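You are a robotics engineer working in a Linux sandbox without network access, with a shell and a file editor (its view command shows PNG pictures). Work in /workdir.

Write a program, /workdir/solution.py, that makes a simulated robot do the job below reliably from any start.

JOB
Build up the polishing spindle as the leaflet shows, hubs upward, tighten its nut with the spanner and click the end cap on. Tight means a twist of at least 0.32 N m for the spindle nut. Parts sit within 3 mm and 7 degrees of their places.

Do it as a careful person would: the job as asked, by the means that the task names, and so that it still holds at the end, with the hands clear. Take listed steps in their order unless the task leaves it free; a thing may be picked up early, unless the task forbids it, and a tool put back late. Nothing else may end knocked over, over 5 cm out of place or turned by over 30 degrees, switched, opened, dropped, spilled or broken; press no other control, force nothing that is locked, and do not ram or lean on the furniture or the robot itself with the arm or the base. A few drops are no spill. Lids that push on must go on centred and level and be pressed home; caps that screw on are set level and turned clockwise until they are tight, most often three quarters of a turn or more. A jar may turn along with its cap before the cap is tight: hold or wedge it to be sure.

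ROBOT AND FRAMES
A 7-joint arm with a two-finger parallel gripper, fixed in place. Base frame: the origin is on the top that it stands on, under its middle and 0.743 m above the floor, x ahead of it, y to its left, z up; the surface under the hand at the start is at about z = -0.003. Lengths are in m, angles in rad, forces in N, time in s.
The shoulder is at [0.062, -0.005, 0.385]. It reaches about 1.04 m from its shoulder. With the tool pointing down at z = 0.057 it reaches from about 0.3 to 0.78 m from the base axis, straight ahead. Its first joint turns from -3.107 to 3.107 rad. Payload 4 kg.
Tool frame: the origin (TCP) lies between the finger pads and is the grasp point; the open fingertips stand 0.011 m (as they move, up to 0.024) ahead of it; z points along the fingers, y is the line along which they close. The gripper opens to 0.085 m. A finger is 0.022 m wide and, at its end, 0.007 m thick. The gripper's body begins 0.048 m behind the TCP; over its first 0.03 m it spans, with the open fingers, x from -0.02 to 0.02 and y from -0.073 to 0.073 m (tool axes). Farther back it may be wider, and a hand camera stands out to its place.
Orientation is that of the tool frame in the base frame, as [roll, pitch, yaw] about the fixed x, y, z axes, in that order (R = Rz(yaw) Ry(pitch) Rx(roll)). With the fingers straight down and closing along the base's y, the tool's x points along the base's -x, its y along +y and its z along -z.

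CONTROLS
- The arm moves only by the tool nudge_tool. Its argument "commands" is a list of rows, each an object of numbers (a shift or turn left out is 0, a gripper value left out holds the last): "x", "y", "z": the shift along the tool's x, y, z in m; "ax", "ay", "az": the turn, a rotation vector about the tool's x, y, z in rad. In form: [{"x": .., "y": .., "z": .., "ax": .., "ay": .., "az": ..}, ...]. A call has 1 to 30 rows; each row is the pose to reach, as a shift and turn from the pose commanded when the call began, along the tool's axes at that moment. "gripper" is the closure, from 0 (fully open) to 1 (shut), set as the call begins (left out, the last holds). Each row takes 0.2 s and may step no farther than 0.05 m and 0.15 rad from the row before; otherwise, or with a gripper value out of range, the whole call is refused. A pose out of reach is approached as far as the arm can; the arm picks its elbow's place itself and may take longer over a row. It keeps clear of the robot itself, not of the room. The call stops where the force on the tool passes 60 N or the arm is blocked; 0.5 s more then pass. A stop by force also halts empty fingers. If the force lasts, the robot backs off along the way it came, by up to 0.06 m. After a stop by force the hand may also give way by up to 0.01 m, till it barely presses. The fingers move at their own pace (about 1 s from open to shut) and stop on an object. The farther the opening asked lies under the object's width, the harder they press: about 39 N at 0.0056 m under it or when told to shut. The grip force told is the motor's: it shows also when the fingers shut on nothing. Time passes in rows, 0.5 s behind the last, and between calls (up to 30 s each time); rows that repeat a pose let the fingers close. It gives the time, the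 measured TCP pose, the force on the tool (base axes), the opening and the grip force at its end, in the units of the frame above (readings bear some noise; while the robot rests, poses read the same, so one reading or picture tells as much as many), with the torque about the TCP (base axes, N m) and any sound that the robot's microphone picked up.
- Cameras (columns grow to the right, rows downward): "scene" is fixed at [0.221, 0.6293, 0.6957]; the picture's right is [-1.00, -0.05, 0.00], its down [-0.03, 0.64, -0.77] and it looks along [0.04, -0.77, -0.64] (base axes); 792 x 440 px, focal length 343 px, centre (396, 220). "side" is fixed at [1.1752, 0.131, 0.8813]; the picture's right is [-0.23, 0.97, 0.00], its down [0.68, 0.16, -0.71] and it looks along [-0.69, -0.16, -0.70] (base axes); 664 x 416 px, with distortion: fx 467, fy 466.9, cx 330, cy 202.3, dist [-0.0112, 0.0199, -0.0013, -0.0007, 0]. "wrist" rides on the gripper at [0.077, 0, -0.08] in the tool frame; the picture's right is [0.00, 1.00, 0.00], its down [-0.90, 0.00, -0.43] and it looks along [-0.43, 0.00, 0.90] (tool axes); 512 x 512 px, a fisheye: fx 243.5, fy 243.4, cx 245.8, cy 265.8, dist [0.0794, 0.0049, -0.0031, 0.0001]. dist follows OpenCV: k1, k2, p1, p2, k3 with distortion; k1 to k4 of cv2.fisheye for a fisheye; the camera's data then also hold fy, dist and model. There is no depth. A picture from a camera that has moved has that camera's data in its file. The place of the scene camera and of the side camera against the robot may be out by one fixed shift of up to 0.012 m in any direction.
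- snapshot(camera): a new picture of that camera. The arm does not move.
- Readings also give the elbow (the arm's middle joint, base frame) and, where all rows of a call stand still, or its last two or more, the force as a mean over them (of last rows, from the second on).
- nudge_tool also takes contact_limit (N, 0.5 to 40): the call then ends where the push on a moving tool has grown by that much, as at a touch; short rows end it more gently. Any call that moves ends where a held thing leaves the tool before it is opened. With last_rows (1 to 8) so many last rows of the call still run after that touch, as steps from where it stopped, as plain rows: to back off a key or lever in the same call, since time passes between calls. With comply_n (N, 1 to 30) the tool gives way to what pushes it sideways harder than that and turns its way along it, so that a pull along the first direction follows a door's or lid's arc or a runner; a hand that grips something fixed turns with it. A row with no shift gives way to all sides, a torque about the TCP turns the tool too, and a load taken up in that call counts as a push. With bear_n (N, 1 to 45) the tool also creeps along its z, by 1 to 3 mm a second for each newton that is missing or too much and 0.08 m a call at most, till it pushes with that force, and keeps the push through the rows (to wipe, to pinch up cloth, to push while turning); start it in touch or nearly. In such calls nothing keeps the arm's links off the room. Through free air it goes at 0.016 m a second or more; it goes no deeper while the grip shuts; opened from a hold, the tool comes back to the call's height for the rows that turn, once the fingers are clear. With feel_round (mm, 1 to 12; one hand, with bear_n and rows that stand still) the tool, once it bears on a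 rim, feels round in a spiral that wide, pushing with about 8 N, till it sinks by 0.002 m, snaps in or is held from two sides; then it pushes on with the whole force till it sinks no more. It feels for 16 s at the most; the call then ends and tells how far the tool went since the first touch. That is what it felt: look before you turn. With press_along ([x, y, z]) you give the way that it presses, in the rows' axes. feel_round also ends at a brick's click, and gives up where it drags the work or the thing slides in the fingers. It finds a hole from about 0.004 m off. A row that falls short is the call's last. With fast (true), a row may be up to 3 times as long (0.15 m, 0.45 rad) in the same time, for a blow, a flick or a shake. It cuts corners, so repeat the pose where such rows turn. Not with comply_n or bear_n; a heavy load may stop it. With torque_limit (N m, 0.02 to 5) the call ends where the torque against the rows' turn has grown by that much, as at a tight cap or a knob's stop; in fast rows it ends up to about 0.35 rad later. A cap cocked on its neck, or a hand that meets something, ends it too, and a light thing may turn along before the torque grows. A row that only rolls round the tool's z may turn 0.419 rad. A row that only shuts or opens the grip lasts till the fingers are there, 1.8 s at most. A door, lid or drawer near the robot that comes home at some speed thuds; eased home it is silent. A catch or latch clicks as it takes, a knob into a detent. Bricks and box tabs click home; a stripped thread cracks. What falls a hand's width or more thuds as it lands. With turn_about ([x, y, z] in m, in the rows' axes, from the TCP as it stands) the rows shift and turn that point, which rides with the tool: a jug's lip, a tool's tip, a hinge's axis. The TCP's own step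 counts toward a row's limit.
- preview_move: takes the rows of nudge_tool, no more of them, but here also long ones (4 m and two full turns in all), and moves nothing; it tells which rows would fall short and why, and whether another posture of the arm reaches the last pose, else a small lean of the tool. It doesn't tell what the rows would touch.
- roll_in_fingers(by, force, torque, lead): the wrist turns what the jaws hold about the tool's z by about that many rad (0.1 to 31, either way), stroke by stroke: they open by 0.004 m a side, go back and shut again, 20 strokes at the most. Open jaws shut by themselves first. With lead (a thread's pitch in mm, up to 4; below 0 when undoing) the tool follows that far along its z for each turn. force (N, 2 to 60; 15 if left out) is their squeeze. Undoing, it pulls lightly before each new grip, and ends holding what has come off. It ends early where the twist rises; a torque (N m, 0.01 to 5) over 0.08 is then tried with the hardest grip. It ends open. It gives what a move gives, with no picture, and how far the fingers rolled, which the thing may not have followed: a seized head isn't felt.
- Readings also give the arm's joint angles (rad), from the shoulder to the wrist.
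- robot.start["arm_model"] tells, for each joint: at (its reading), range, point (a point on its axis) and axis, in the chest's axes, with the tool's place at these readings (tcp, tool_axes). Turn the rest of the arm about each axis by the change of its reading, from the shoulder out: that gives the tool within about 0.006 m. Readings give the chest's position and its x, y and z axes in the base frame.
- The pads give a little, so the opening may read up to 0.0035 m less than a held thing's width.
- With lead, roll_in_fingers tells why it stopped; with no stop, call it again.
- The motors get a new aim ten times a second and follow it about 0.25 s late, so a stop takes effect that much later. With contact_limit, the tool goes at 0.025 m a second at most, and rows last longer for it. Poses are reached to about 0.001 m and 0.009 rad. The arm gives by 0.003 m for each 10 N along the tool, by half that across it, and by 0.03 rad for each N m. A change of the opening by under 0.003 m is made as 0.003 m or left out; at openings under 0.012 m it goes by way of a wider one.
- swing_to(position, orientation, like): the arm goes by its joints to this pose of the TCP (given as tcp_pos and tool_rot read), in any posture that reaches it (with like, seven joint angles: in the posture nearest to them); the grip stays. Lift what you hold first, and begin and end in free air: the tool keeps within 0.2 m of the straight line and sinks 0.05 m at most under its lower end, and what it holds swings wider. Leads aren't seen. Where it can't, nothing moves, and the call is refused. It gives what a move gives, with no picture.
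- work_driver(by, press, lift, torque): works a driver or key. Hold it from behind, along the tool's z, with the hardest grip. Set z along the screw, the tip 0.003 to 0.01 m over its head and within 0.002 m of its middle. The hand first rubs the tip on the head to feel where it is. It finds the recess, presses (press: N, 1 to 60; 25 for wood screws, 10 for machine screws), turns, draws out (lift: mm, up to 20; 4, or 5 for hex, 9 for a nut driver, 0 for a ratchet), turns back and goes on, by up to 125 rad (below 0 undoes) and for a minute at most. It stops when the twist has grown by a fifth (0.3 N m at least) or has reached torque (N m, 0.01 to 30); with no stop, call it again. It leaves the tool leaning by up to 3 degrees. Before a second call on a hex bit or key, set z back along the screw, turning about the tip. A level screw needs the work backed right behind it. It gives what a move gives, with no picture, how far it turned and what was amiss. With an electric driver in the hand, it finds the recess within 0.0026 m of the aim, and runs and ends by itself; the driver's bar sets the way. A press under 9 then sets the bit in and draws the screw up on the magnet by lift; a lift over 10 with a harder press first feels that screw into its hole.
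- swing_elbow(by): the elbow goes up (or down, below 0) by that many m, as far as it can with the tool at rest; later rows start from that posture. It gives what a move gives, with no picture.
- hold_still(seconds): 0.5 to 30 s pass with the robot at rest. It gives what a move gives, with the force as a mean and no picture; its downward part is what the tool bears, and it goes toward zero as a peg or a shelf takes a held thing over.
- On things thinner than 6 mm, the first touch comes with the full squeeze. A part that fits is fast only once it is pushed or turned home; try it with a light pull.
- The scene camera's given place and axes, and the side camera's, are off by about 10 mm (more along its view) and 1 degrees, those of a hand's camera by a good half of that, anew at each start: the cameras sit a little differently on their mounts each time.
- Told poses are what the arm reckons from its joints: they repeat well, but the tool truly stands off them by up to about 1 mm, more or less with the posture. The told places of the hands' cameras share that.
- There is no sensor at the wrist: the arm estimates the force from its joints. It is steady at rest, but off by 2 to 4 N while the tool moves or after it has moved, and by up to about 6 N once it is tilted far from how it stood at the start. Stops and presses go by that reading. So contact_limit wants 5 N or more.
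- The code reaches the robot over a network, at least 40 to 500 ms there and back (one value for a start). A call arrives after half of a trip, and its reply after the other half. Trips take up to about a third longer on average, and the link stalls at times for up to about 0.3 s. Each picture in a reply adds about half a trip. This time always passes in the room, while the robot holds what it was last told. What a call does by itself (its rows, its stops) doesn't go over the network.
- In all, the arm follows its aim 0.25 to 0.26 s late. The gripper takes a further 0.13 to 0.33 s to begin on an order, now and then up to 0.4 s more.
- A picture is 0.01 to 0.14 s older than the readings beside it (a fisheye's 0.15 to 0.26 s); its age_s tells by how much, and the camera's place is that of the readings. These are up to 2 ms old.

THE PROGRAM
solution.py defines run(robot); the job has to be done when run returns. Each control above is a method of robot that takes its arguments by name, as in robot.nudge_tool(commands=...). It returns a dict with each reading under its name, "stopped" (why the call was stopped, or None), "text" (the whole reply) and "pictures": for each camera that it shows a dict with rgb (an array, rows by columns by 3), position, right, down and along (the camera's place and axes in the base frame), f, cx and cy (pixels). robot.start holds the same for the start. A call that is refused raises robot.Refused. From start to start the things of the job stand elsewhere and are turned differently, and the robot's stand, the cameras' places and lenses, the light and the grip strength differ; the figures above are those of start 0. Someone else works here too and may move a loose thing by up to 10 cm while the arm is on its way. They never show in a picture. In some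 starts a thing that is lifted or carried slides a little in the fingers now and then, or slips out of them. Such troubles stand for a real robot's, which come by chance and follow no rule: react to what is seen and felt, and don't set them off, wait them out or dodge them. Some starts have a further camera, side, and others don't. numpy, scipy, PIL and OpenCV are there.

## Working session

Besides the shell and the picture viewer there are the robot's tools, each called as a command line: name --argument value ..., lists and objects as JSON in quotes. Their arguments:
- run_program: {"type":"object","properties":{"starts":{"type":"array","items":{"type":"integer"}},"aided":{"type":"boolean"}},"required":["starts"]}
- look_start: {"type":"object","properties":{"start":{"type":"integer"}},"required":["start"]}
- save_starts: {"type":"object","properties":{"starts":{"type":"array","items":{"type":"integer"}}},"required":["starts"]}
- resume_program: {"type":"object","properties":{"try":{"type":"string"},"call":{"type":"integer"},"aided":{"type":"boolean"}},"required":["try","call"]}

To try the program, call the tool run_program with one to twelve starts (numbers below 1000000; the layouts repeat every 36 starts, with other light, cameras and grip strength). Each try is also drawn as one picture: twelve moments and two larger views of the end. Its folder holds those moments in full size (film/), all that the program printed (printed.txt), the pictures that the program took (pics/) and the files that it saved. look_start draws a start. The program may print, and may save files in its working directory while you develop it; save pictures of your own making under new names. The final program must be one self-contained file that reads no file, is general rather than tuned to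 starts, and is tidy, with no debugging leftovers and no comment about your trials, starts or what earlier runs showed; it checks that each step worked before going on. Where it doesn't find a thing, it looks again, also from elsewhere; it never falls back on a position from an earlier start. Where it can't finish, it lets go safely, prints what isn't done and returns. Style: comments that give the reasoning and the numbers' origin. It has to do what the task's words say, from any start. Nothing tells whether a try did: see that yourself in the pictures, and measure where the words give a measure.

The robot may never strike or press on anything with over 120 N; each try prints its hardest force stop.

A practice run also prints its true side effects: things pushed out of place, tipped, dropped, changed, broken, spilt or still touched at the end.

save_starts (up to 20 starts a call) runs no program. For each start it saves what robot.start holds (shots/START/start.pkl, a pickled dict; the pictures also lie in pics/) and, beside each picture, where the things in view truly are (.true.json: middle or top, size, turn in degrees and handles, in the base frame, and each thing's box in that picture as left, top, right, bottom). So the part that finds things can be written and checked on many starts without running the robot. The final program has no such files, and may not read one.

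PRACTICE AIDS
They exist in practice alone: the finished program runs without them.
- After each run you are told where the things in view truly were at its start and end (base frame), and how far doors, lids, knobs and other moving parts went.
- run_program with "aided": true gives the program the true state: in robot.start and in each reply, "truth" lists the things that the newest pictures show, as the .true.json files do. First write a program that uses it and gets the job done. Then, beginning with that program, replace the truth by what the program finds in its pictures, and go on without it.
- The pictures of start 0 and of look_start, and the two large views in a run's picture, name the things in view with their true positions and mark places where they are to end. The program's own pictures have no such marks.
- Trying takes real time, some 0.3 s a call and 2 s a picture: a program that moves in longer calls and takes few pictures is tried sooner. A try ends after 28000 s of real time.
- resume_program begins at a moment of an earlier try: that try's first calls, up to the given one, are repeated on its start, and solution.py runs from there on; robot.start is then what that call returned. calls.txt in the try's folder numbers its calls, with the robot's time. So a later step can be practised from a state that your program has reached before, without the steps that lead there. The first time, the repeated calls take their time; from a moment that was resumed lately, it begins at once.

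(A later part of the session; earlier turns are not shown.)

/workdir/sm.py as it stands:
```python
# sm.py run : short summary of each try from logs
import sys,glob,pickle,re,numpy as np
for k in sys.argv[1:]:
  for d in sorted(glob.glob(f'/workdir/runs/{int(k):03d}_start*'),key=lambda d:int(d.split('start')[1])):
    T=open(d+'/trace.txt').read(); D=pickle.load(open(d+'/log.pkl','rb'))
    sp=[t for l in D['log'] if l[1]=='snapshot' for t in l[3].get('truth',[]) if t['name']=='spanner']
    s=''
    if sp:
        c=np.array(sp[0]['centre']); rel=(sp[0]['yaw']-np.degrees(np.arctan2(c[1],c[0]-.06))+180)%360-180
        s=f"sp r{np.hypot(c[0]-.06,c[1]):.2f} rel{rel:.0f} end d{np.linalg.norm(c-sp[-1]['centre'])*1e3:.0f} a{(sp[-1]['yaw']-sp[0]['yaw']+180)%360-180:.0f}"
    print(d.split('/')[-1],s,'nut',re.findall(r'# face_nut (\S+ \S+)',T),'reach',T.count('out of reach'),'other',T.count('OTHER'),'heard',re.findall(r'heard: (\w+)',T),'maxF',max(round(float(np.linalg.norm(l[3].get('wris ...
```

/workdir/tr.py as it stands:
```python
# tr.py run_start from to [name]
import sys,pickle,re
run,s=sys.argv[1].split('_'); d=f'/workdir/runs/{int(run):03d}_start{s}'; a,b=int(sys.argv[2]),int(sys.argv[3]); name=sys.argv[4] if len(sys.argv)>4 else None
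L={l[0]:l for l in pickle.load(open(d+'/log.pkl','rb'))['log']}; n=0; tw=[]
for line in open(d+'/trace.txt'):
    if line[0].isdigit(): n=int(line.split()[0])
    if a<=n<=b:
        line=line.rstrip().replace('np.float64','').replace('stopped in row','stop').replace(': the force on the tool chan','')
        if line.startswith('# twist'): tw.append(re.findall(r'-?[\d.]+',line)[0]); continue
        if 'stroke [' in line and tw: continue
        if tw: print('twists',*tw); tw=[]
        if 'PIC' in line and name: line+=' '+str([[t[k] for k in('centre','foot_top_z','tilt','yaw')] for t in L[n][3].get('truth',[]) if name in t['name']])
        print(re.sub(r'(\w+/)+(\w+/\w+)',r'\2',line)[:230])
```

run_program --starts '[19,22,3,26,27,28,29,30,31,32,33,34]' --aided true

```text
start 19: the program ran to its end; ended at 2237 s after 1026 calls; force stops 0; side effects: spindle rest was pushed out of place; picture: runs/037_start19/film.png
truly, at the start (base frame, m): shaft collar middle [0.959, 0.142, 0.003], turned -132.0 degrees; flange middle [0.63, 0.133, 0.002], turned 171.0 degrees; felt wheel middle [0.915, -0.023, 0.011], turned -175.0 degrees; flange middle [0.336, -0.177, 0.002], turned -52.0 degrees; spacer middle [0.595, -0.208, 0.006], turned 35.0 degrees; flange middle [0.79, 0.143, 0.002], turned 135.0 degrees; brush wheel middle [0.744, -0.131, 0.011], turned 100.0 degrees; flange middle [0.29, -0.084, 0.002], turned -76.0 degrees; spacer middle [0.412, 0.058, 0.006], turned -147.0 degrees; flange middle [0.517, 0.078, 0.002], turned 3.0 degrees; mop wheel middle [0.461, -0.258, 0.011], turned -164.0 degrees; flange middle [0.673, -0.029, 0.002], turned -89.0 degrees; thrust washer middle [0.438, -0.048, 0.001], turned 94.0 degrees; spindle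 nut middle [0.297, 0.026, 0.002], turned -99.0 degrees; end cap middle [0.553, -0.143, 0.007], turned 9.0 degrees
truly, at the end (base frame, m): shaft collar middle [0.54, -0.048, 0.033], turned -92.0 degrees; flange middle [0.54, -0.048, 0.108], turned 144.0 degrees; felt wheel middle [0.54, -0.048, 0.062], turned -148.0 degrees; flange middle [0.54, -0.048, 0.171], turned -63.0 degrees; spacer middle [0.54, -0.048, 0.094], turned 55.0 degrees; flange middle [0.54, -0.048, 0.044], turned 146.0 degrees; brush wheel middle [0.54, -0.048, 0.126], turned 79.0 degrees; flange middle [0.54, -0.048, 0.208], turned -124.0 degrees; spacer middle [0.54, -0.048, 0.158], turned -175.0 degrees; flange middle [0.54, -0.048, 0.145], turned 5.0 degrees; mop wheel middle [0.54, -0.048, 0.19], turned -149.0 degrees; flange middle [0.54, -0.048, 0.081], turned -119.0 degrees; thrust washer middle [0.54, -0.048, 0.217], turned 62.0 degrees; spindle nut middle [0.54, -0.048, 0.226], turned -88.0 degrees; end cap middle [0.462, -0.123, 0.007], turned 5.0 degrees; leaflet middle [0.836, -0.334, 0.13], turned -171.0 degrees
538 Trying to tighten the nut and put the spanner back: there is no clear way for the arm.
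561 Trying to tighten the nut and put the spanner back: it slipped out of the fingers.
890 Trying to tighten the nut and put the spanner back: the spanner met no resistance.
966 Trying to tighten the nut and put the spanner back: it slipped out of the fingers.
976 Trying to tighten the nut and put the spanner back: there is no clear way for the arm.
981 Trying to tighten the nut and put the spanner back: there is no clear way for the arm.
985 Not done: tighten the nut and put the spanner back; put the spanner's rest back; set the cap on the tip; click the cap home.

start 22: the program ran to its end; ended at 1116 s after 505 calls; force stops 0; side effects: none; picture: runs/037_start22/film.png
truly, at the start (base frame, m): shaft collar middle [0.52, 0.434, -0.001], turned 14.0 degrees; flange middle [0.337, 0.519, -0.002], turned 23.0 degrees; felt wheel middle [0.686, 0.294, 0.007], turned 48.0 degrees; flange middle [0.417, 0.531, -0.002], turned -5.0 degrees; spacer middle [0.422, 0.352, 0.002], turned -104.0 degrees; flange middle [0.615, 0.493, -0.002], turned 172.0 degrees; brush wheel middle [0.463, 0.225, 0.007], turned 44.0 degrees; flange middle [0.18, 0.234, -0.002], turned 44.0 degrees; spacer middle [0.191, 0.399, 0.002], turned 127.0 degrees; flange middle [0.434, 0.455, -0.002], turned 13.0 degrees; mop wheel middle [0.062, 0.326, 0.007], turned 86.0 degrees; flange middle [0.217, 0.323, -0.002], turned 161.0 degrees; thrust washer middle [0.263, 0.476, -0.003], turned -175.0 degrees; spindle nut middle [0.273, 0.24, -0.002], turned -57.0 degrees; end cap middle [0.132, 0.47, 0.003], turned -2.0 degrees
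truly, at the end (base frame, m): shaft collar middle [0.295, 0.36, 0.029], turned 64.0 degrees; flange middle [0.295, 0.36, 0.14], turned -17.0 degrees; felt wheel middle [0.296, 0.36, 0.058], turned 38.0 degrees; flange middle [0.295, 0.36, 0.077], turned -36.0 degrees; spacer middle [0.295, 0.36, 0.09], turned -74.0 degrees; flange middle [0.295, 0.36, 0.04], turned -128.0 degrees; brush wheel middle [0.295, 0.36, 0.122], turned 34.0 degrees; flange middle [0.295, 0.36, 0.204], turned 34.0 degrees; spacer middle [0.295, 0.36, 0.154], turned 117.0 degrees; flange middle [0.295, 0.36, 0.103], turned 34.0 degrees; mop wheel middle [0.295, 0.36, 0.186], turned 47.0 degrees; flange middle [0.295, 0.36, 0.167], turned 110.0 degrees; thrust washer middle [0.295, 0.36, 0.213], turned 165.0 degrees; spindle nut middle [0.295, 0.36, 0.222], turned -60.0 degrees; end cap middle [0.295, 0.36, 0.241], turned -13.0 degrees; leaflet middle [0.554, 0.014, 0.126], turned 176.0 degrees
329 Trying to run the nut down: it slipped out of the fingers.
398 Trying to tighten the nut and put the spanner back: it slipped out of the fingers.
497 The spindle is built up.

start 3: the program ran to its end; ended at 1091 s after 500 calls; force stops 0; side effects: none; picture: runs/037_start3/film.png
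truly, at the start (base frame, m): shaft collar middle [0.376, -0.062, 0.004], turned 160.0 degrees; flange middle [0.402, 0.187, 0.002], turned -75.0 degrees; felt wheel middle [0.254, 0.151, 0.012], turned 22.0 degrees; flange middle [0.681, -0.119, 0.002], turned 47.0 degrees; spacer middle [0.27, -0.041, 0.007], turned 129.0 degrees; flange middle [0.555, -0.03, 0.002], turned 97.0 degrees; brush wheel middle [0.392, 0.061, 0.012], turned 176.0 degrees; flange middle [0.836, 0.028, 0.002], turned 51.0 degrees; spacer middle [0.685, 0.24, 0.007], turned 150.0 degrees; flange middle [0.552, 0.244, 0.002], turned -93.0 degrees; mop wheel middle [0.716, 0.148, 0.012], turned 11.0 degrees; flange middle [0.666, 0.029, 0.002], turned -149.0 degrees; thrust washer middle [0.741, 0.252, 0.002], turned -112.0 degrees; spindle nut middle [0.593, -0.092, 0.003], turned -155.0 degrees; end cap middle [0.626, -0.041, 0.007], turned -76.0 degrees
truly, at the end (base frame, m): shaft collar middle [0.534, 0.094, 0.034], turned 157.0 degrees; flange middle [0.534, 0.094, 0.172], turned -85.0 degrees; felt wheel middle [0.534, 0.094, 0.063], turned -38.0 degrees; flange middle [0.533, 0.095, 0.209], turned 77.0 degrees; spacer middle [0.533, 0.094, 0.159], turned -160.0 degrees; flange middle [0.533, 0.095, 0.145], turned 114.0 degrees; brush wheel middle [0.533, 0.094, 0.127], turned -164.0 degrees; flange middle [0.534, 0.095, 0.044], turned 82.0 degrees; spacer middle [0.533, 0.095, 0.095], turned 94.0 degrees; flange middle [0.533, 0.095, 0.108], turned -123.0 degrees; mop wheel middle [0.534, 0.095, 0.191], turned 31.0 degrees; flange middle [0.534, 0.094, 0.081], turned -132.0 degrees; thrust washer middle [0.534, 0.095, 0.218], turned -91.0 degrees; spindle nut middle [0.533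, 0.094, 0.227], turned -160.0 degrees; end cap middle [0.533, 0.094, 0.246], turned -36.0 degrees
492 The spindle is built up.

start 26: the program ran to its end; ended at 1074 s after 477 calls; force stops 1, the hardest at 82 N; side effects: spindle rest was pushed out of place; picture: runs/037_start26/film.png
truly, at the start (base frame, m): shaft collar middle [0.883, 0.062, 0.002], turned -91.0 degrees; flange middle [0.403, 0.102, 0.0], turned 164.0 degrees; felt wheel middle [0.824, -0.079, 0.01], turned 118.0 degrees; flange middle [0.512, 0.131, 0.0], turned 36.0 degrees; spacer middle [0.718, 0.108, 0.005], turned -29.0 degrees; flange middle [0.628, 0.11, 0.0], turned -25.0 degrees; brush wheel middle [0.581, -0.113, 0.01], turned -106.0 degrees; flange middle [0.344, 0.187, 0.0], turned 160.0 degrees; spacer middle [0.38, -0.027, 0.005], turned -115.0 degrees; flange middle [0.807, 0.093, 0.0], turned 66.0 degrees; mop wheel middle [0.343, -0.192, 0.01], turned -110.0 degrees; flange middle [0.7, -0.046, 0.0], turned 83.0 degrees; thrust washer middle [0.253, 0.126, 0.0], turned -157.0 degrees; spindle nut middle [0.323, 0.013, 0.0], turned -23.0 degrees; end cap middle [0.461, -0.044, 0.005], turned 29.0 degrees
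truly, at the end (base frame, m): shaft collar middle [0.556, -0.005, 0.032], turned -143.0 degrees; flange middle [0.557, -0.006, 0.17], turned 124.0 degrees; felt wheel middle [0.556, -0.005, 0.061], turned 89.0 degrees; flange middle [0.556, -0.005, 0.143], turned 29.0 degrees; spacer middle [0.557, -0.005, 0.092], turned -65.0 degrees; flange middle [0.556, -0.005, 0.106], turned -42.0 degrees; brush wheel middle [0.556, -0.005, 0.124], turned -60.0 degrees; flange middle [0.556, -0.005, 0.207], turned 121.0 degrees; spacer middle [0.556, -0.005, 0.156], turned -130.0 degrees; flange middle [0.556, -0.006, 0.042], turned 17.0 degrees; mop wheel middle [0.556, -0.005, 0.188], turned -108.0 degrees; flange middle [0.556, -0.006, 0.079], turned 62.0 degrees; thrust washer middle [0.556, -0.005, 0.215], turned 135.0 degrees; spindle nut middle [0.556, -0.005, 0.224], turned -160.0 degrees; end cap middle [0.461, -0.044, 0.005], turned 29.0 degrees; spanner middle [0.49, -0.172, 0.0], turned 18.0 degrees
180 Trying to put on the brush wheel (step 8): it slipped out of the fingers.
396 Trying to tighten the nut and put the spanner back: the spanner is not where it was seen.
476 Trying to tighten the nut and put the spanner back: there is no clear way for the arm.
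476 Trying to tighten the nut and put the spanner back: there is no clear way for the arm.
476 Trying to tighten the nut and put the spanner back: there is no clear way for the arm.
476 Trying to tighten the nut and put the spanner back: there is no clear way for the arm.
476 Trying to tighten the nut and put the spanner back: there is no clear way for the arm.
476 Trying to tighten the nut and put the spanner back: there is no clear way for the arm.
477 The hand stays where it is: it slipped out of the fingers.
477 Not done: tighten the nut and put the spanner back; put the spanner's rest back; set the cap on the tip; click the cap home.

start 27: the program ran to its end; ended at 1090 s after 446 calls; force stops 0; side effects: none; picture: runs/037_start27/film.png
truly, at the start (base frame, m): shaft collar middle [0.857, -0.327, -0.004], turned 126.0 degrees; flange middle [0.748, -0.163, -0.005], turned 0.0 degrees; felt wheel middle [0.719, -0.495, 0.004], turned -46.0 degrees; flange middle [0.357, 0.013, -0.005], turned 91.0 degrees; spacer middle [0.495, -0.285, -0.001], turned 121.0 degrees; flange middle [0.817, -0.244, -0.005], turned 167.0 degrees; brush wheel middle [0.609, -0.339, 0.004], turned 105.0 degrees; flange middle [0.443, -0.025, -0.005], turned 111.0 degrees; spacer middle [0.584, -0.097, -0.001], turned -117.0 degrees; flange middle [0.706, -0.27, -0.005], turned 36.0 degrees; mop wheel middle [0.354, -0.214, 0.004], turned 175.0 degrees; flange middle [0.544, -0.001, -0.005], turned -104.0 degrees; thrust washer middle [0.39, 0.084, -0.006], turned 25.0 degrees; spindle nut middle [0.662, -0.098, -0.005], turned 0.0 degrees; end cap middle [0.371, 0.231, 0.0], turned 56.0 degrees
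truly, at the end (base frame, m): shaft collar middle [0.535, -0.185, 0.026], turned -177.0 degrees; flange middle [0.535, -0.185, 0.074], turned 18.0 degrees; felt wheel middle [0.535, -0.185, 0.055], turned 23.0 degrees; flange middle [0.535, -0.185, 0.201], turned 22.0 degrees; spacer middle [0.535, -0.185, 0.151], turned 151.0 degrees; flange middle [0.535, -0.185, 0.037], turned -148.0 degrees; brush wheel middle [0.535, -0.185, 0.119], turned 95.0 degrees; flange middle [0.535, -0.185, 0.164], turned 69.0 degrees; spacer middle [0.534, -0.185, 0.087], turned -137.0 degrees; flange middle [0.535, -0.185, 0.101], turned 2.0 degrees; mop wheel middle [0.534, -0.186, 0.183], turned -176.0 degrees; flange middle [0.535, -0.185, 0.138], turned -116.0 degrees; thrust washer middle [0.535, -0.185, 0.21], turned -39.0 degrees; spindle nut middle [0.534, -0.185, 0.219], turned 10.0 degrees; end cap middle [0.534, -0.185, 0.238], turned -125.0 degrees; leaflet middle [0.354, -0.55, 0.123], turned 138.0 degrees
442 The spindle is built up.

start 28: the program ran to its end; ended at 1086 s after 465 calls; force stops 0; side effects: none; picture: runs/037_start28/film.png
truly, at the start (base frame, m): shaft collar middle [0.656, -0.158, 0.005], turned 93.0 degrees; flange middle [0.547, 0.013, 0.003], turned -21.0 degrees; felt wheel middle [0.653, -0.417, 0.013], turned -103.0 degrees; flange middle [0.592, -0.095, 0.003], turned 17.0 degrees; spacer middle [0.836, -0.271, 0.008], turned 125.0 degrees; flange middle [0.688, -0.243, 0.003], turned -58.0 degrees; brush wheel middle [0.535, -0.265, 0.013], turned -154.0 degrees; flange middle [0.453, 0.152, 0.003], turned 39.0 degrees; spacer middle [0.367, -0.1, 0.008], turned 172.0 degrees; flange middle [0.422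, 0.022, 0.003], turned 32.0 degrees; mop wheel middle [0.287, -0.019, 0.013], turned -131.0 degrees; flange middle [0.326, -0.193, 0.003], turned 116.0 degrees; thrust washer middle [0.482, 0.072, 0.003], turned 45.0 degrees; spindle nut middle [0.401, 0.084, 0.003], turned 150.0 degrees; end cap middle [0.419, -0.215, 0.008], turned -130.0 degrees
truly, at the end (base frame, m): shaft collar middle [0.469, -0.091, 0.035], turned -42.0 degrees; flange middle [0.468, -0.091, 0.109], turned -51.0 degrees; felt wheel middle [0.469, -0.091, 0.064], turned -113.0 degrees; flange middle [0.468, -0.09, 0.082], turned 7.0 degrees; spacer middle [0.468, -0.091, 0.096], turned 85.0 degrees; flange middle [0.469, -0.091, 0.045], turned -69.0 degrees; brush wheel middle [0.468, -0.091, 0.127], turned -145.0 degrees; flange middle [0.468, -0.091, 0.146], turned 20.0 degrees; spacer middle [0.469, -0.091, 0.159], turned 172.0 degrees; flange middle [0.468, -0.091, 0.173], turned -28.0 degrees; mop wheel middle [0.468, -0.091, 0.191], turned -101.0 degrees; flange middle [0.468, -0.091, 0.21], turned 125.0 degrees; thrust washer middle [0.469, -0.09, 0.218], turned 6.0 degrees; spindle nut middle [0.468, -0.091, 0.227], turned 140.0 degrees; end cap middle [0.468, -0.091, 0.247], turned -121.0 degrees; leaflet middle [0.308, -0.461, 0.131], turned 138.0 degrees
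449 The spindle is built up.

start 29: the program ran to its end; ended at 1137 s after 474 calls; force stops 0; side effects: none; picture: runs/037_start29/film.png
truly, at the start (base frame, m): shaft collar middle [0.929, -0.041, -0.001], turned 15.0 degrees; flange middle [0.447, 0.01, -0.003], turned -88.0 degrees; felt wheel middle [0.864, -0.289, 0.007], turned -77.0 degrees; flange middle [0.435, -0.152, -0.003], turned -62.0 degrees; spacer middle [0.547, -0.288, 0.002], turned -111.0 degrees; flange middle [0.748, -0.104, -0.003], turned 101.0 degrees; brush wheel middle [0.709, -0.216, 0.007], turned -170.0 degrees; flange middle [0.313, -0.18, -0.003], turned -60.0 degrees; spacer middle [0.596, -0.028, 0.002], turned 81.0 degrees; flange middle [0.669, -0.09, -0.003], turned -82.0 degrees; mop wheel middle [0.357, -0.302, 0.007], turned 174.0 degrees; flange middle [0.354, -0.075, -0.003], turned -113.0 degrees; thrust washer middle [0.226, -0.25, -0.003], turned 123.0 degrees; spindle nut middle [0.472, -0.315, -0.002], turned 16.0 degrees; end cap middle [0.525, -0.04, 0.002], turned -2.0 degrees
truly, at the end (base frame, m): shaft collar middle [0.54, -0.15, 0.029], turned -46.0 degrees; flange middle [0.54, -0.15, 0.14], turned -131.0 degrees; felt wheel middle [0.54, -0.15, 0.058], turned -117.0 degrees; flange middle [0.54, -0.15, 0.103], turned -81.0 degrees; spacer middle [0.54, -0.15, 0.09], turned -97.0 degrees; flange middle [0.54, -0.15, 0.039], turned 64.0 degrees; brush wheel middle [0.54, -0.15, 0.122], turned -161.0 degrees; flange middle [0.54, -0.15, 0.167], turned -86.0 degrees; spacer middle [0.54, -0.15, 0.153], turned 58.0 degrees; flange middle [0.54, -0.15, 0.076], turned -112.0 degrees; mop wheel middle [0.54, -0.149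, 0.185], turned 176.0 degrees; flange middle [0.54, -0.149, 0.204], turned -171.0 degrees; thrust washer middle [0.54, -0.149, 0.212], turned 83.0 degrees; spindle nut middle [0.54, -0.15, 0.222], turned 61.0 degrees; end cap middle [0.54, -0.15, 0.241], turned -41.0 degrees; leaflet middle [0.655, -0.516, 0.125], turned -175.0 degrees
474 The spindle is built up.

start 30: the program ran to its end; ended at 1155 s after 515 calls; force stops 0; side effects: none; picture: runs/037_start30/film.png
truly, at the start (base frame, m): shaft collar middle [0.445, -0.211, -0.004], turned 69.0 degrees; flange middle [0.632, -0.004, -0.005], turned -18.0 degrees; felt wheel middle [0.668, -0.367, 0.004], turned -152.0 degrees; flange middle [0.564, 0.04, -0.005], turned -143.0 degrees; spacer middle [0.792, -0.292, -0.001], turned 98.0 degrees; flange middle [0.706, -0.188, -0.005], turned -88.0 degrees; brush wheel middle [0.588, -0.27, 0.004], turned 130.0 degrees; flange middle [0.382, 0.078, -0.005], turned 48.0 degrees; spacer middle [0.375, 0.296, -0.001], turned 9.0 degrees; flange middle [0.583, -0.12, -0.005], turned -127.0 degrees; mop wheel middle [0.311, -0.036, 0.004], turned -155.0 degrees; flange middle [0.358, -0.146, -0.005], turned 136.0 degrees; thrust washer middle [0.462, 0.165, -0.006], turned -19.0 degrees; spindle nut middle [0.226, 0.05, -0.005], turned 69.0 degrees; end cap middle [0.482, 0.006, 0.0], turned 38.0 degrees
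truly, at the end (base frame, m): shaft collar middle [0.476, -0.085, 0.026], turned 61.0 degrees; flange middle [0.477, -0.085, 0.074], turned -8.0 degrees; felt wheel middle [0.476, -0.084, 0.055], turned -62.0 degrees; flange middle [0.477, -0.085, 0.138], turned -171.0 degrees; spacer middle [0.476, -0.084, 0.087], turned 161.0 degrees; flange middle [0.476, -0.085, 0.037], turned -5.0 degrees; brush wheel middle [0.477, -0.085, 0.119], turned -170.0 degrees; flange middle [0.476, -0.084, 0.201], turned 16.0 degrees; spacer middle [0.477, -0.085, 0.151], turned -10.0 degrees; flange middle [0.477, -0.085, 0.101], turned -126.0 degrees; mop wheel middle [0.477, -0.085, 0.183], turned -165.0 degrees; flange middle [0.477, -0.085, 0.164], turned 154.0 degrees; thrust washer middle [0.477, -0.085, 0.21], turned -58.0 degrees; spindle nut middle [0.476, -0.085, 0.219], turned -110.0 degrees; end cap middle [0.476, -0.085, 0.238], turned 7.0 degrees; leaflet middle [0.418, -0.496, 0.123], turned 139.0 degrees
63 Trying to put on the shaft collar (step 2): it slipped out of the fingers.
224 Trying to put on the flange (step 9): it slipped out of the fingers.
511 The spindle is built up.

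start 31: the program ran to its end; ended at 1006 s after 450 calls; force stops 0; side effects: none; picture: runs/037_start31/film.png
truly, at the start (base frame, m): shaft collar middle [0.879, 0.226, -0.002], turned 171.0 degrees; flange middle [0.639, 0.239, -0.003], turned -119.0 degrees; felt wheel middle [0.753, 0.393, 0.006], turned -121.0 degrees; flange middle [0.193, 0.455, -0.003], turned -64.0 degrees; spacer middle [0.809, 0.085, 0.001], turned 72.0 degrees; flange middle [0.632, 0.416, -0.003], turned -74.0 degrees; brush wheel middle [0.731, 0.146, 0.006], turned -96.0 degrees; flange middle [0.546, 0.413, -0.003], turned 101.0 degrees; spacer middle [0.431, 0.17, 0.001], turned 95.0 degrees; flange middle [0.624, 0.335, -0.003], turned -16.0 degrees; mop wheel middle [0.359, 0.322, 0.006], turned -31.0 degrees; flange middle [0.387, 0.444, -0.003], turned -125.0 degrees; thrust washer middle [0.218, 0.189, -0.004], turned 46.0 degrees; spindle nut middle [0.323, 0.447, -0.003], turned 174.0 degrees; end cap middle [0.4, 0.05, 0.002], turned -120.0 degrees
truly, at the end (base frame, m): shaft collar middle [0.499, 0.274, 0.028], turned 170.0 degrees; flange middle [0.499, 0.274, 0.14], turned -89.0 degrees; felt wheel middle [0.498, 0.274, 0.057], turned -141.0 degrees; flange middle [0.498, 0.274, 0.204], turned -114.0 degrees; spacer middle [0.498, 0.274, 0.153], turned 62.0 degrees; flange middle [0.499, 0.274, 0.039], turned -104.0 degrees; brush wheel middle [0.498, 0.274, 0.121], turned -118.0 degrees; flange middle [0.499, 0.274, 0.103], turned 90.0 degrees; spacer middle [0.498, 0.274, 0.089], turned 116.0 degrees; flange middle [0.498, 0.274, 0.076], turned -24.0 degrees; mop wheel middle [0.498, 0.274, 0.185], turned -30.0 degrees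; flange middle [0.498, 0.274, 0.167], turned -145.0 degrees; thrust washer middle [0.498, 0.274, 0.212], turned -14.0 degrees; spindle nut middle [0.498, 0.274, 0.221], turned 120.0 degrees; end cap middle [0.498, 0.274, 0.241], turned -140.0 degrees
444 The spindle is built up.

start 32: the program ran to its end; ended at 3252 s after 1311 calls; force stops 0; side effects: spindle spanner on the floor; picture: runs/037_start32/film.png
truly, at the start (base frame, m): shaft collar middle [0.749, 0.4, 0.0], turned 19.0 degrees; flange middle [0.535, 0.437, -0.002], turned 102.0 degrees; felt wheel middle [0.844, 0.089, 0.008], turned 153.0 degrees; flange middle [0.37, 0.286, -0.002], turned 49.0 degrees; spacer middle [0.417, 0.176, 0.003], turned -157.0 degrees; flange middle [0.875, 0.23, -0.002], turned -179.0 degrees; brush wheel middle [0.693, 0.185, 0.008], turned -129.0 degrees; flange middle [0.404, 0.448, -0.002], turned -24.0 degrees; spacer middle [0.303, 0.313, 0.003], turned 0.0 degrees; flange middle [0.645, 0.341, -0.002], turned 150.0 degrees; mop wheel middle [0.281, 0.167, 0.008], turned -77.0 degrees; flange middle [0.311, 0.395, -0.002], turned 86.0 degrees; thrust washer middle [0.242, 0.343, -0.002], turned -85.0 degrees; spindle nut middle [0.21, 0.468, -0.002], turned -46.0 degrees; end cap middle [0.38, 0.358, 0.003], turned 84.0 degrees
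truly, at the end (base frame, m): shaft collar middle [0.484, 0.274, 0.03], turned 63.0 degrees; flange middle [0.485, 0.275, 0.104], turned 111.0 degrees; felt wheel middle [0.485, 0.274, 0.059], turned -146.0 degrees; flange middle [0.485, 0.274, 0.205], turned 50.0 degrees; spacer middle [0.485, 0.275, 0.09], turned -166.0 degrees; flange middle [0.485, 0.275, 0.04], turned -119.0 degrees; brush wheel middle [0.485, 0.274, 0.122], turned -101.0 degrees; flange middle [0.484, 0.275, 0.141], turned -47.0 degrees; spacer middle [0.484, 0.275, 0.154], turned -40.0 degrees; flange middle [0.485, 0.274, 0.077], turned 155.0 degrees; mop wheel middle [0.485, 0.274, 0.186], turned -47.0 degrees; flange middle [0.484, 0.274, 0.168], turned 50.0 degrees; thrust washer middle [0.484, 0.274, 0.213], turned -85.0 degrees; spindle nut middle [0.484, 0.274, 0.222], turned -60.0 degrees; end cap middle [0.38, 0.358, 0.003], turned 84.0 degrees
48 Trying to put on the shaft collar (step 2): the shaft collar is not where it was seen.
252 Trying to put on the flange (step 11): it slipped out of the fingers.
426 Trying to tighten the nut and put the spanner back: it slipped out of the fingers.
608 Trying to tighten the nut and put the spanner back: the spanner is not to be seen.
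771 Trying to tighten the nut and put the spanner back: the spanner is not to be seen.
954 Trying to tighten the nut and put the spanner back: the spanner is not to be seen.
1139 Trying to tighten the nut and put the spanner back: the spanner is not to be seen.
1305 Trying to tighten the nut and put the spanner back: the spanner is not to be seen.
1308 Not done: tighten the nut and put the spanner back; put the spanner's rest back; set the cap on the tip; click the cap home.

start 33: the program ran to its end; ended at 1100 s after 488 calls; force stops 0; side effects: none; picture: runs/037_start33/film.png
truly, at the start (base frame, m): shaft collar middle [0.456, 0.432, 0.005], turned 73.0 degrees; flange middle [0.355, 0.391, 0.003], turned -143.0 degrees; felt wheel middle [0.771, 0.356, 0.013], turned -60.0 degrees; flange middle [0.236, 0.266, 0.003], turned -61.0 degrees; spacer middle [0.58, 0.345, 0.008], turned -26.0 degrees; flange middle [0.904, 0.447, 0.003], turned -72.0 degrees; brush wheel middle [0.646, 0.214, 0.013], turned -88.0 degrees; flange middle [0.231, 0.491, 0.003], turned -27.0 degrees; spacer middle [0.393, 0.26, 0.008], turned -179.0 degrees; flange middle [0.579, 0.463, 0.003], turned -106.0 degrees; mop wheel middle [0.384, 0.133, 0.013], turned 108.0 degrees; flange middle [0.496, 0.505, 0.003], turned 159.0 degrees; thrust washer middle [0.375, 0.527, 0.003], turned -69.0 degrees; spindle nut middle [0.265, 0.113, 0.004], turned -65.0 degrees; end cap middle [0.483, 0.205, 0.008], turned -161.0 degrees
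truly, at the end (base frame, m): shaft collar middle [0.482, 0.316, 0.035], turned 45.0 degrees; flange middle [0.482, 0.316, 0.173], turned -164.0 degrees; felt wheel middle [0.481, 0.315, 0.064], turned -20.0 degrees; flange middle [0.482, 0.315, 0.21], turned -40.0 degrees; spacer middle [0.481, 0.316, 0.096], turned -17.0 degrees; flange middle [0.481, 0.316, 0.045], turned 9.0 degrees; brush wheel middle [0.482, 0.316, 0.128], turned -85.0 degrees; flange middle [0.482, 0.316, 0.146], turned -47.0 degrees; spacer middle [0.482, 0.315, 0.159], turned 140.0 degrees; flange middle [0.482, 0.316, 0.082], turned -86.0 degrees; mop wheel middle [0.482, 0.316, 0.191], turned 158.0 degrees; flange middle [0.481, 0.315, 0.109], turned 166.0 degrees; thrust washer middle [0.482, 0.315, 0.218], turned -97.0 degrees; spindle nut middle [0.481, 0.316, 0.228], turned 170.0 degrees; end cap middle [0.481, 0.316, 0.247], turned -141.0 degrees; leaflet middle [0.707, -0.024, 0.131], turned -175.0 degrees
222 Trying to put on the spacer (step 10): the fingers did not get hold of the spacer.
480 The spindle is built up.

start 34: the program ran to its end; ended at 1874 s after 690 calls; force stops 0; side effects: none; picture: runs/037_start34/film.png
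truly, at the start (base frame, m): shaft collar middle [0.597, 0.554, 0.002], turned -26.0 degrees; flange middle [0.412, 0.5, 0.0], turned 116.0 degrees; felt wheel middle [0.593, 0.42, 0.01], turned -161.0 degrees; flange middle [0.32, 0.481, 0.0], turned 133.0 degrees; spacer middle [0.495, 0.478, 0.005], turned 171.0 degrees; flange middle [0.614, 0.267, 0.0], turned -151.0 degrees; brush wheel middle [0.445, 0.373, 0.01], turned 114.0 degrees; flange middle [-0.01, 0.47, 0.0], turned 178.0 degrees; spacer middle [0.241, 0.562, 0.005], turned 138.0 degrees; flange middle [0.437, 0.226, 0.0], turned -126.0 degrees; mop wheel middle [0.133, 0.384, 0.01], turned 56.0 degrees; flange middle [0.281, 0.221, 0.0], turned 89.0 degrees; thrust washer middle [0.214, 0.502, 0.0], turned 130.0 degrees; spindle nut middle [0.177, 0.248, 0.0], turned 127.0 degrees; end cap middle [0.027, 0.285, 0.005], turned -122.0 degrees
truly, at the end (base frame, m): shaft collar middle [0.597, 0.554, 0.002], turned -26.0 degrees; flange middle [0.412, 0.5, 0.0], turned 116.0 degrees; felt wheel middle [0.593, 0.42, 0.01], turned -161.0 degrees; flange middle [0.32, 0.481, 0.0], turned 133.0 degrees; spacer middle [0.495, 0.478, 0.005], turned 171.0 degrees; flange middle [0.614, 0.267, 0.0], turned -151.0 degrees; brush wheel middle [0.445, 0.373, 0.01], turned 114.0 degrees; flange middle [-0.01, 0.47, 0.0], turned 178.0 degrees; spacer middle [0.241, 0.562, 0.005], turned 138.0 degrees; flange middle [0.437, 0.226, 0.0], turned -126.0 degrees; mop wheel middle [0.173, 0.336, 0.01], turned 59.0 degrees; flange middle [0.281, 0.221, 0.0], turned 89.0 degrees; thrust washer middle [0.214, 0.502, 0.0], turned 130.0 degrees; spindle nut middle [0.177, 0.248, 0.0], turned 127.0 degrees; end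 cap middle [0.027, 0.285, 0.005], turned -122.0 degrees
200 Trying to measure the bench: the spanner is not to be seen.
365 Trying to measure the bench: the spanner is not to be seen.
527 Trying to measure the bench: the spanner is not to be seen.
687 Trying to measure the bench: the spanner is not to be seen.
690 Not done: measure the bench; put on the shaft collar (step 2); put on the flange (step 3); put on the felt wheel (step 4); put on the flange (step 5); put on the spacer (step 6); put on the flange (step 7); put on the brush wheel (step 8); put on the flange (step 9); put on the spacer (step 10); put on the flange (step 11); put on the mop wheel (step 12); put on the flange (step 13); put on the thrust washer (step 14); run the nut down; tighten the nut and put the spanner back; put the spanner's rest back; set the cap on the tip; click the cap home.
```

```bash
cd /workdir; python sm.py 37; python tr.py 37_26 384 477 spanner | cut -c1-210 | head -90
```

```text
037_start3 sp r0.90 rel79 end d9 a-2 nut ['48.9 43.0'] reach 0 other 2 heard ['snap'] maxF 26
037_start19 sp r0.15 rel-45 end d482 a41 nut ['25.2 23.0', '47.8 37.0', '37.6 43.0', '1.8 4.0', '60.0 58.0', '12.5 11.0', '59.4 1.0', '24.2 21.0', '17.8 13.0', '10.1 7.0', '57.9 59.0', '24.2 22.0', '43.3 49.0'] reach 0 other 0 heard ['thud'] maxF 23
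037_start22 sp r0.48 rel-179 end d0 a1 nut ['21.5 23.0'] reach 0 other 0 heard ['thud', 'thud', 'snap'] maxF 17
037_start26 sp r0.15 rel-36 end d380 a110 nut ['42.2 42.0'] reach 0 other 0 heard [] maxF 12
037_start27 sp r0.24 rel-163 end d430 a32 nut ['31.7 33.0'] reach 0 other 0 heard ['snap'] maxF 30
037_start28 sp r0.21 rel-177 end d1 a0 nut ['42.6 43.0'] reach 0 other 1 heard ['snap'] maxF 30
037_start29 sp r0.15 rel-49 end d8 a0 nut ['32.1 28.0'] reach 0 other 0 heard ['snap'] maxF 25
037_start30 sp r0.24 rel169 end d568 a-138 nut ['32.3 32.0'] reach 0 other 0 heard ['thud', 'snap'] maxF 18
037_start31 sp r0.38 rel-179 end d513 a168 nut ['23.2 22.0'] reach 0 other 0 heard ['snap'] maxF 23
037_start32 sp r0.26 rel167 end d429 a56 nut ['25.8 22.0'] reach 0 other 2 heard ['thud'] maxF 20
037_start33 sp r0.26 rel150 end d456 a65 nut ['12.8 13.0'] reach 0 other 0 heard ['snap'] maxF 27
037_start34 sp r0.38 rel148 end d0 a0 nut [] reach 0 other 3 heard [] maxF 25
384 903 run_nut_down/roll_nut [556.1 -5.3 243.8] F[-1 0 -2] o29.3 the twist at the wrist rose to the torque ask fingers rolled: 5.428
385 904 roll_nut/jaws [556.2 -5.3 243.8] F[-1 0 -2] o40.4
386 905 back_off/shift [556.7 -5.0 303.8] F[-0 2 -2] o40.4
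388 PIC height_on_spindle/picture []
# top_of_stack ('spindle nut', (-0.001558797717166438))
# persist ('run the nut down', True, 388)
389 908 look/jaws [556.7 -4.8 304.0] F[-0 3 -2] o85.2
390 912 swing/swing_toward [244.4 -171.5 179.1] F[-0 1 -0] o85.2
392 PIC look/picture [[[0.166, -0.1, 0.01], [0.004, 0.016], 2, -79.0]]
# find_spanner Spanner(middle=array([ 0.164 , -0.0993,  0.0099]), way=(1.7540558982543013), score=(0.374161549449345))
393 917 slide_rest/jaws [244.9 -171.5 179.2] F[-0 1 -0] o35.5
394 920 swing/swing_toward [209.8 -45.0 75.1] F[-1 -0 -1] o35.5
396 PIC check_place/picture [[[0.166, -0.1, 0.01], [0.004, 0.016], 2, -79.0]]
## Trying to tighten the nut and put the spanner back: the spanner is not where it was seen.
397 923 look/jaws [209.9 -45.1 75.5] F[-1 0 -1] o85.2
398 926 swing/swing_toward [209.2 -45.1 310.4] F[1 0 -2] o85.2
399 930 swing/swing_toward [499.1 149.1 162.6] F[0 2 -2] o85.2
400 935 swing/swing_toward [230.3 35.9 147.0] F[0 1 -3] o85.2
402 PIC look/picture [[[0.166, -0.1, 0.01], [0.004, 0.016], 2, -79.0]]
403 939 swing/swing_toward [201.1 46.7 146.6] F[0 2 -1] o85.2
405 PIC look/picture [[[0.166, -0.1, 0.01], [0.004, 0.016], 2, -79.0]]
# find_spanner Spanner(middle=array([ 0.1637, -0.0995,  0.0099]), way=(1.7496925751243153), score=(0.31483032872797223))
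406 944 slide_rest/jaws [201.2 46.8 146.6] F[0 2 -1] o36.0
407 948 swing/swing_toward [225.8 -134.0 75.6] F[1 0 -1] o36.0
409 PIC check_place/picture [[[0.166, -0.1, 0.01], [0.004, 0.016], 2, -79.0]]
410 950 bring_into_reach/slide_rest [216.0 -135.8 49.7] F[-1 0 -2] o36.0
411 952 bring_into_reach/slide_rest [207.4 -137.5 23.2] F[0 -0 -1] o36.0
412 954 slide_rest/jaws [207.4 -137.4 23.2] F[0 -0 -1] o12.0
413 961 slide_rest/shift [206.7 -284.8 24.0] F[-0 -0 -2] o12.0
414 966 slide_rest/shift [206.3 -396.8 24.2] F[0 2 -1] o12.0
415 967 slide_rest/jaws [206.8 -397.7 25.3] F[0 1 -1] o36.0
416 968 slide_rest/shift [225.7 -393.7 78.0] F[-1 0 -2] o36.0
417 970 look/jaws [226.0 -393.9 78.2] F[-2 -0 -3] o85.2
418 974 swing/swing_toward [204.6 -316.0 200.4] F[0 1 -2] o85.2
420 PIC look/picture [[[0.166, -0.36, 0.01], [0.004, 0.016], 2, -79.0]]
# find_spanner Spanner(middle=array([ 0.1649, -0.3602,  0.0099]), way=(1.7409659288643438), score=(0.3434673467367475))
421 978 take/jaws [204.6 -316.0 200.1] F[0 1 -2] o36.0
422 986 swing/swing_toward [164.1 -355.5 77.2] F[-1 2 -2] o36.0
424 PIC check_place/picture [[[0.166, -0.36, 0.01], [0.004, 0.016], 2, -79.0]]
425 988 tighten/take [166.4 -364.4 45.9] F[-1 3 -2] o35.5
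426 990 tighten/take [166.0 -364.2 27.8] F[-0 1 -2] o35.5
427 992 take/jaws [166.0 -364.2 27.9] F[0 1 -1] o18.4
428 993 tighten/take [165.5 -363.8 48.2] F[-1 1 -4] o18.4
429 994 tighten/take [201.3 -383.7 48.0] F[-0 3 -5] o18.4
430 997 tighten/take [200.2 -383.9 188.3] F[-0 2 -3] o18.4
431 1001 swing/swing_toward [354.7 -378.5 380.6] F[-0 1 -4] o18.4
432 1006 swing/swing_toward [609.0 -142.0 304.3] F[-0 0 -3] o18.4
434 PIC follow_slot/picture [[[0.609, -0.146, 0.285], [0.275, 0.294], 2, 105.0]]
# follow_slot slot[-94.3 -4.0 0.0] side 1 pitch 0.0 yaw 103.6 true yaw 105.0 tilt 2 dc[0.7 -0.7 -1.2] ft[-11.2 7.8]
435 1010 stroke/face_nut [606.4 -138.7 256.0] F[0 0 -2] o18.0
437 PIC follow_slot/picture [[[0.606, -0.141, 0.232], [0.224, 0.239], 1, 105.0]]
# follow_slot slot[-95.7 -4.1 0.0] side 1 pitch 3.9 yaw 104.2 true yaw 105.0 tilt 1 dc[0.0 -0.7 -6.1] ft[-14.1 0.9]
438 1014 swing/swing_toward [492.7 -141.2 304.2] F[1 2 -4] o18.0
440 PIC follow_slot/picture [[[0.491, -0.141, 0.279], [0.263, 0.295], 5, 59.0]]
# follow_slot slot[-95.7 -4.1 0.0] side 1 pitch 0.2 yaw 57.8 true yaw 59.0 tilt 5 dc[-0.3 -0.8 -6.8] ft[-22.8 9.2]
441 1017 stroke/face_nut [493.7 -136.2 255.8] F[-1 0 -3] o18.0
443 PIC follow_slot/picture [[[0.493, -0.136, 0.231], [0.215, 0.247], 5, 59.0]]
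# follow_slot slot[-95.6 -4.1 0.0] side 1 pitch -0.1 yaw 57.8 true yaw 59.0 tilt 5 dc[-0.1 -0.6 -6.6] ft[-22.6 9.4]
# face_nut 42.2 42.0 [-0.5 0.5 234.0] pull 0.7
444 1020 stroke/engage [531.0 -135.1 243.4] F[-1 2 -3] o18.0
445 1026 stroke/engage [499.2 -100.6 244.1] F[-0 2 -2] o18.0
446 1030 stroke/engage [503.6 -95.1 243.9] F[-2 0 -3] o17.5
twists -0.24 -0.13 -0.13 -0.18 -0.18 -0.09 -0.09 0.18 0.18 0.08 0.08 0.25 0.25 -0.05 -0.05 0.18 0.18 0.45 0.45 0.51 0.51 0.18 0.18 0.3 0.3 0.29 0.29 0.22 0.22 0.37 0.37 0.47 0.47 0.52 0.52 0.5 0.5 0.44 0.44 0.5
476 PIC follow_slot/picture [[[0.436, -0.096, 0.278], [0.265, 0.29], 3, 31.0]]
# follow_slot slot[-97.0 -4.2 0.0] side 1 pitch 2.3 yaw 30.2 true yaw 31.0 tilt 3 dc[-0.8 -0.3 -8.1] ft[-21.1 3.9]
## Trying to tighten the nut and put the spanner back: there is no clear way for the arm.
## Trying to tighten the nut and put the spanner back: there is no clear way for the arm.
## Trying to tighten the nut and put the spanner back: there is no clear way for the arm.
## Trying to tighten the nut and put the spanner back: there is no clear way for the arm.
## Trying to tighten the nut and put the spanner back: there is no clear way for the arm.
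## Trying to tighten the nut and put the spanner back: there is no clear way for the arm.
# persist ('tighten the nut and put the spanner back', False, 476)
477 1074 stand_clear [435.2 -96.6 184.1] F[-1 3 -1] o0.0 stop 7: the held thing left the too
## The hand stays where it is: it slipped out of the fingers.
## Not done: tighten the nut and put the spanner back; put the spanner's rest back; set the cap on the tip; click the cap home.
```

```bash
cd /workdir; python tr.py 37_32 405 430 spanner | cut -c1-210; echo; python tr.py 37_22 380 425 spanner | cut -c1-210
```

```text
405 992 tighten/stroke [397.0 327.8 242.1] F[-2 -2 -0] o18.1
twists 0.36 0.36 0.12 0.12 0.18 0.18 0.23 0.23 0.3 0.3 0.46 0.46 0.31 0.31 0.28 0.28 0.25 0.25 0.3 0.3 0.48 0.48 0.43 0.43 0.39 0.39 0.57 0.57 0.93 0.93 1.39 1.39
425 PIC follow_slot/picture [[[0.376, 0.376, 0.277], [0.267, 0.288], 3, -48.0]]
# follow_slot slot[-94.9 -4.1 0.0] side 1 pitch 1.6 yaw -50.0 true yaw -48.0 tilt 3 dc[-0.5 -1.1 -7.8] ft[-17.8 3.2]
426 1024 swing/swing_toward [448.4 552.4 314.0] F[-2 2 -1] o0.0 the held thing left the tool; the commanded p heard: thud
## Trying to tighten the nut and put the spanner back: it slipped out of the fingers.
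427 1026 look/jaws [449.2 551.5 313.7] F[-2 2 -1] o85.1
428 1032 swing/swing_toward [408.2 709.8 306.2] F[-3 2 -1] o85.1
429 1035 swing/swing_toward [411.2 504.8 197.7] F[-0 2 1] o85.1

380 895 swing/swing_toward [-73.7 404.5 197.4] F[1 0 0] o85.2
382 PIC look/picture [[[-0.122, 0.439, 0.008], [0.002, 0.014], 2, -66.0]]
# find_spanner Spanner(middle=array([-0.1224,  0.4385,  0.0076]), way=(1.980948701013564), score=(0.36187637752994534))
383 900 take/jaws [-73.6 404.3 197.3] F[1 0 0] o36.5
384 905 swing/swing_toward [-140.0 739.8 248.8] F[-0 2 2] o36.5
385 910 swing/swing_toward [-126.8 449.2 72.9] F[2 -0 1] o36.5
387 PIC check_place/picture [[[-0.122, 0.439, 0.008], [0.002, 0.014], 2, -66.0]]
388 912 tighten/take [-121.0 436.1 43.6] F[2 -1 -0] o36.5
389 914 tighten/take [-121.9 435.0 25.7] F[1 1 0] o36.5
390 916 take/jaws [-121.9 435.2 26.0] F[1 1 1] o18.5
391 917 tighten/take [-121.9 435.5 46.0] F[1 -0 -2] o18.5
392 918 tighten/take [-121.9 435.3 45.5] F[1 -0 -3] o18.5
393 921 tighten/take [-121.4 436.1 186.0] F[1 -0 -2] o18.5
394 924 swing/swing_toward [465.3 501.6 432.5] F[-1 -1 -1] o18.5
395 931 swing/swing_toward [767.6 575.0 572.0] F[1 0 -1] o18.0
396 935 swing/swing_toward [801.1 565.0 536.0] F[1 0 -0] o18.0
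397 940 swing/swing_toward [826.0 359.8 358.0] F[1 2 0] o18.0
398 943 swing/swing_toward [537.0 361.9 283.8] F[1 2 2] o0.0 the held thing left the tool; the commanded p heard: thud
## Trying to tighten the nut and put the spanner back: it slipped out of the fingers.
399 945 look/jaws [538.0 361.6 283.0] F[1 2 2] o85.2
400 953 swing/swing_toward [491.6 323.2 197.9] F[1 -0 2] o85.2
402 PIC look/picture [[[0.55, 0.372, -0.002], [-0.009, 0.004], 1, 142.0]]
403 958 swing/swing_toward [424.3 279.7 198.4] F[1 2 2] o85.2
405 PIC look/picture [[[0.55, 0.372, -0.002], [-0.009, 0.004], 1, 142.0]]
# find_spanner Spanner(middle=array([0.5453, 0.3735, 0.0076]), way=(5.606870222031784), score=(0.3458742616930835))
406 962 take/jaws [424.3 279.8 198.2] F[1 2 2] o36.0
407 967 swing/swing_toward [553.8 366.1 71.9] F[1 1 1] o36.0
409 PIC check_place/picture [[[0.55, 0.372, -0.002], [-0.009, 0.004], 1, 142.0]]
410 969 tighten/take [543.0 375.2 43.9] F[2 -0 2] o36.0
411 971 tighten/take [543.3 375.2 26.5] F[0 1 1] o36.0
412 973 take/jaws [543.2 375.1 26.3] F[1 1 0] o0.0
413 974 take/jaws [543.1 375.1 26.2] F[1 1 0] o36.0
414 976 tighten/take [543.3 375.3 18.3] F[1 0 1] o36.0
415 977 take/jaws [543.7 375.5 19.5] F[2 1 3] o18.0
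416 978 tighten/take [542.7 375.6 46.0] F[0 0 -1] o18.0
417 979 tighten/take [543.1 375.8 46.3] F[1 0 -1] o18.0
418 982 tighten/take [543.8 375.3 186.3] F[1 1 -2] o18.0
419 984 swing/swing_toward [440.9 335.9 302.3] F[0 0 -1] o18.0
421 PIC follow_slot/picture [[[0.448, 0.333, 0.28], [0.274, 0.287], 1, 165.0]]
# follow_slot slot[-88.4 -3.8 0.0] side 1 pitch 3.1 yaw 163.8 true yaw 165.0 tilt 1 dc[-0.4 -1.3 -4.3] ft[-10.4 2.6]
422 987 stroke/face_nut [431.4 337.4 253.5] F[2 2 -1] o18.0
424 PIC follow_slot/picture [[[0.437, 0.335, 0.232], [0.222, 0.242], 2, 165.0]]
# follow_slot slot[-89.4 -3.8 0.0] side 1 pitch 1.0 yaw 164.0 true yaw 165.0 tilt 2 dc[0.1 -0.9 -4.0] ft[-14.0 6.0]
# face_nut 21.5 23.0 [-0.4 -0.5 234.0] pull 0.7
425 990 stroke/engage [422.5 357.6 240.7] F[2 -0 -0] o18.0
```

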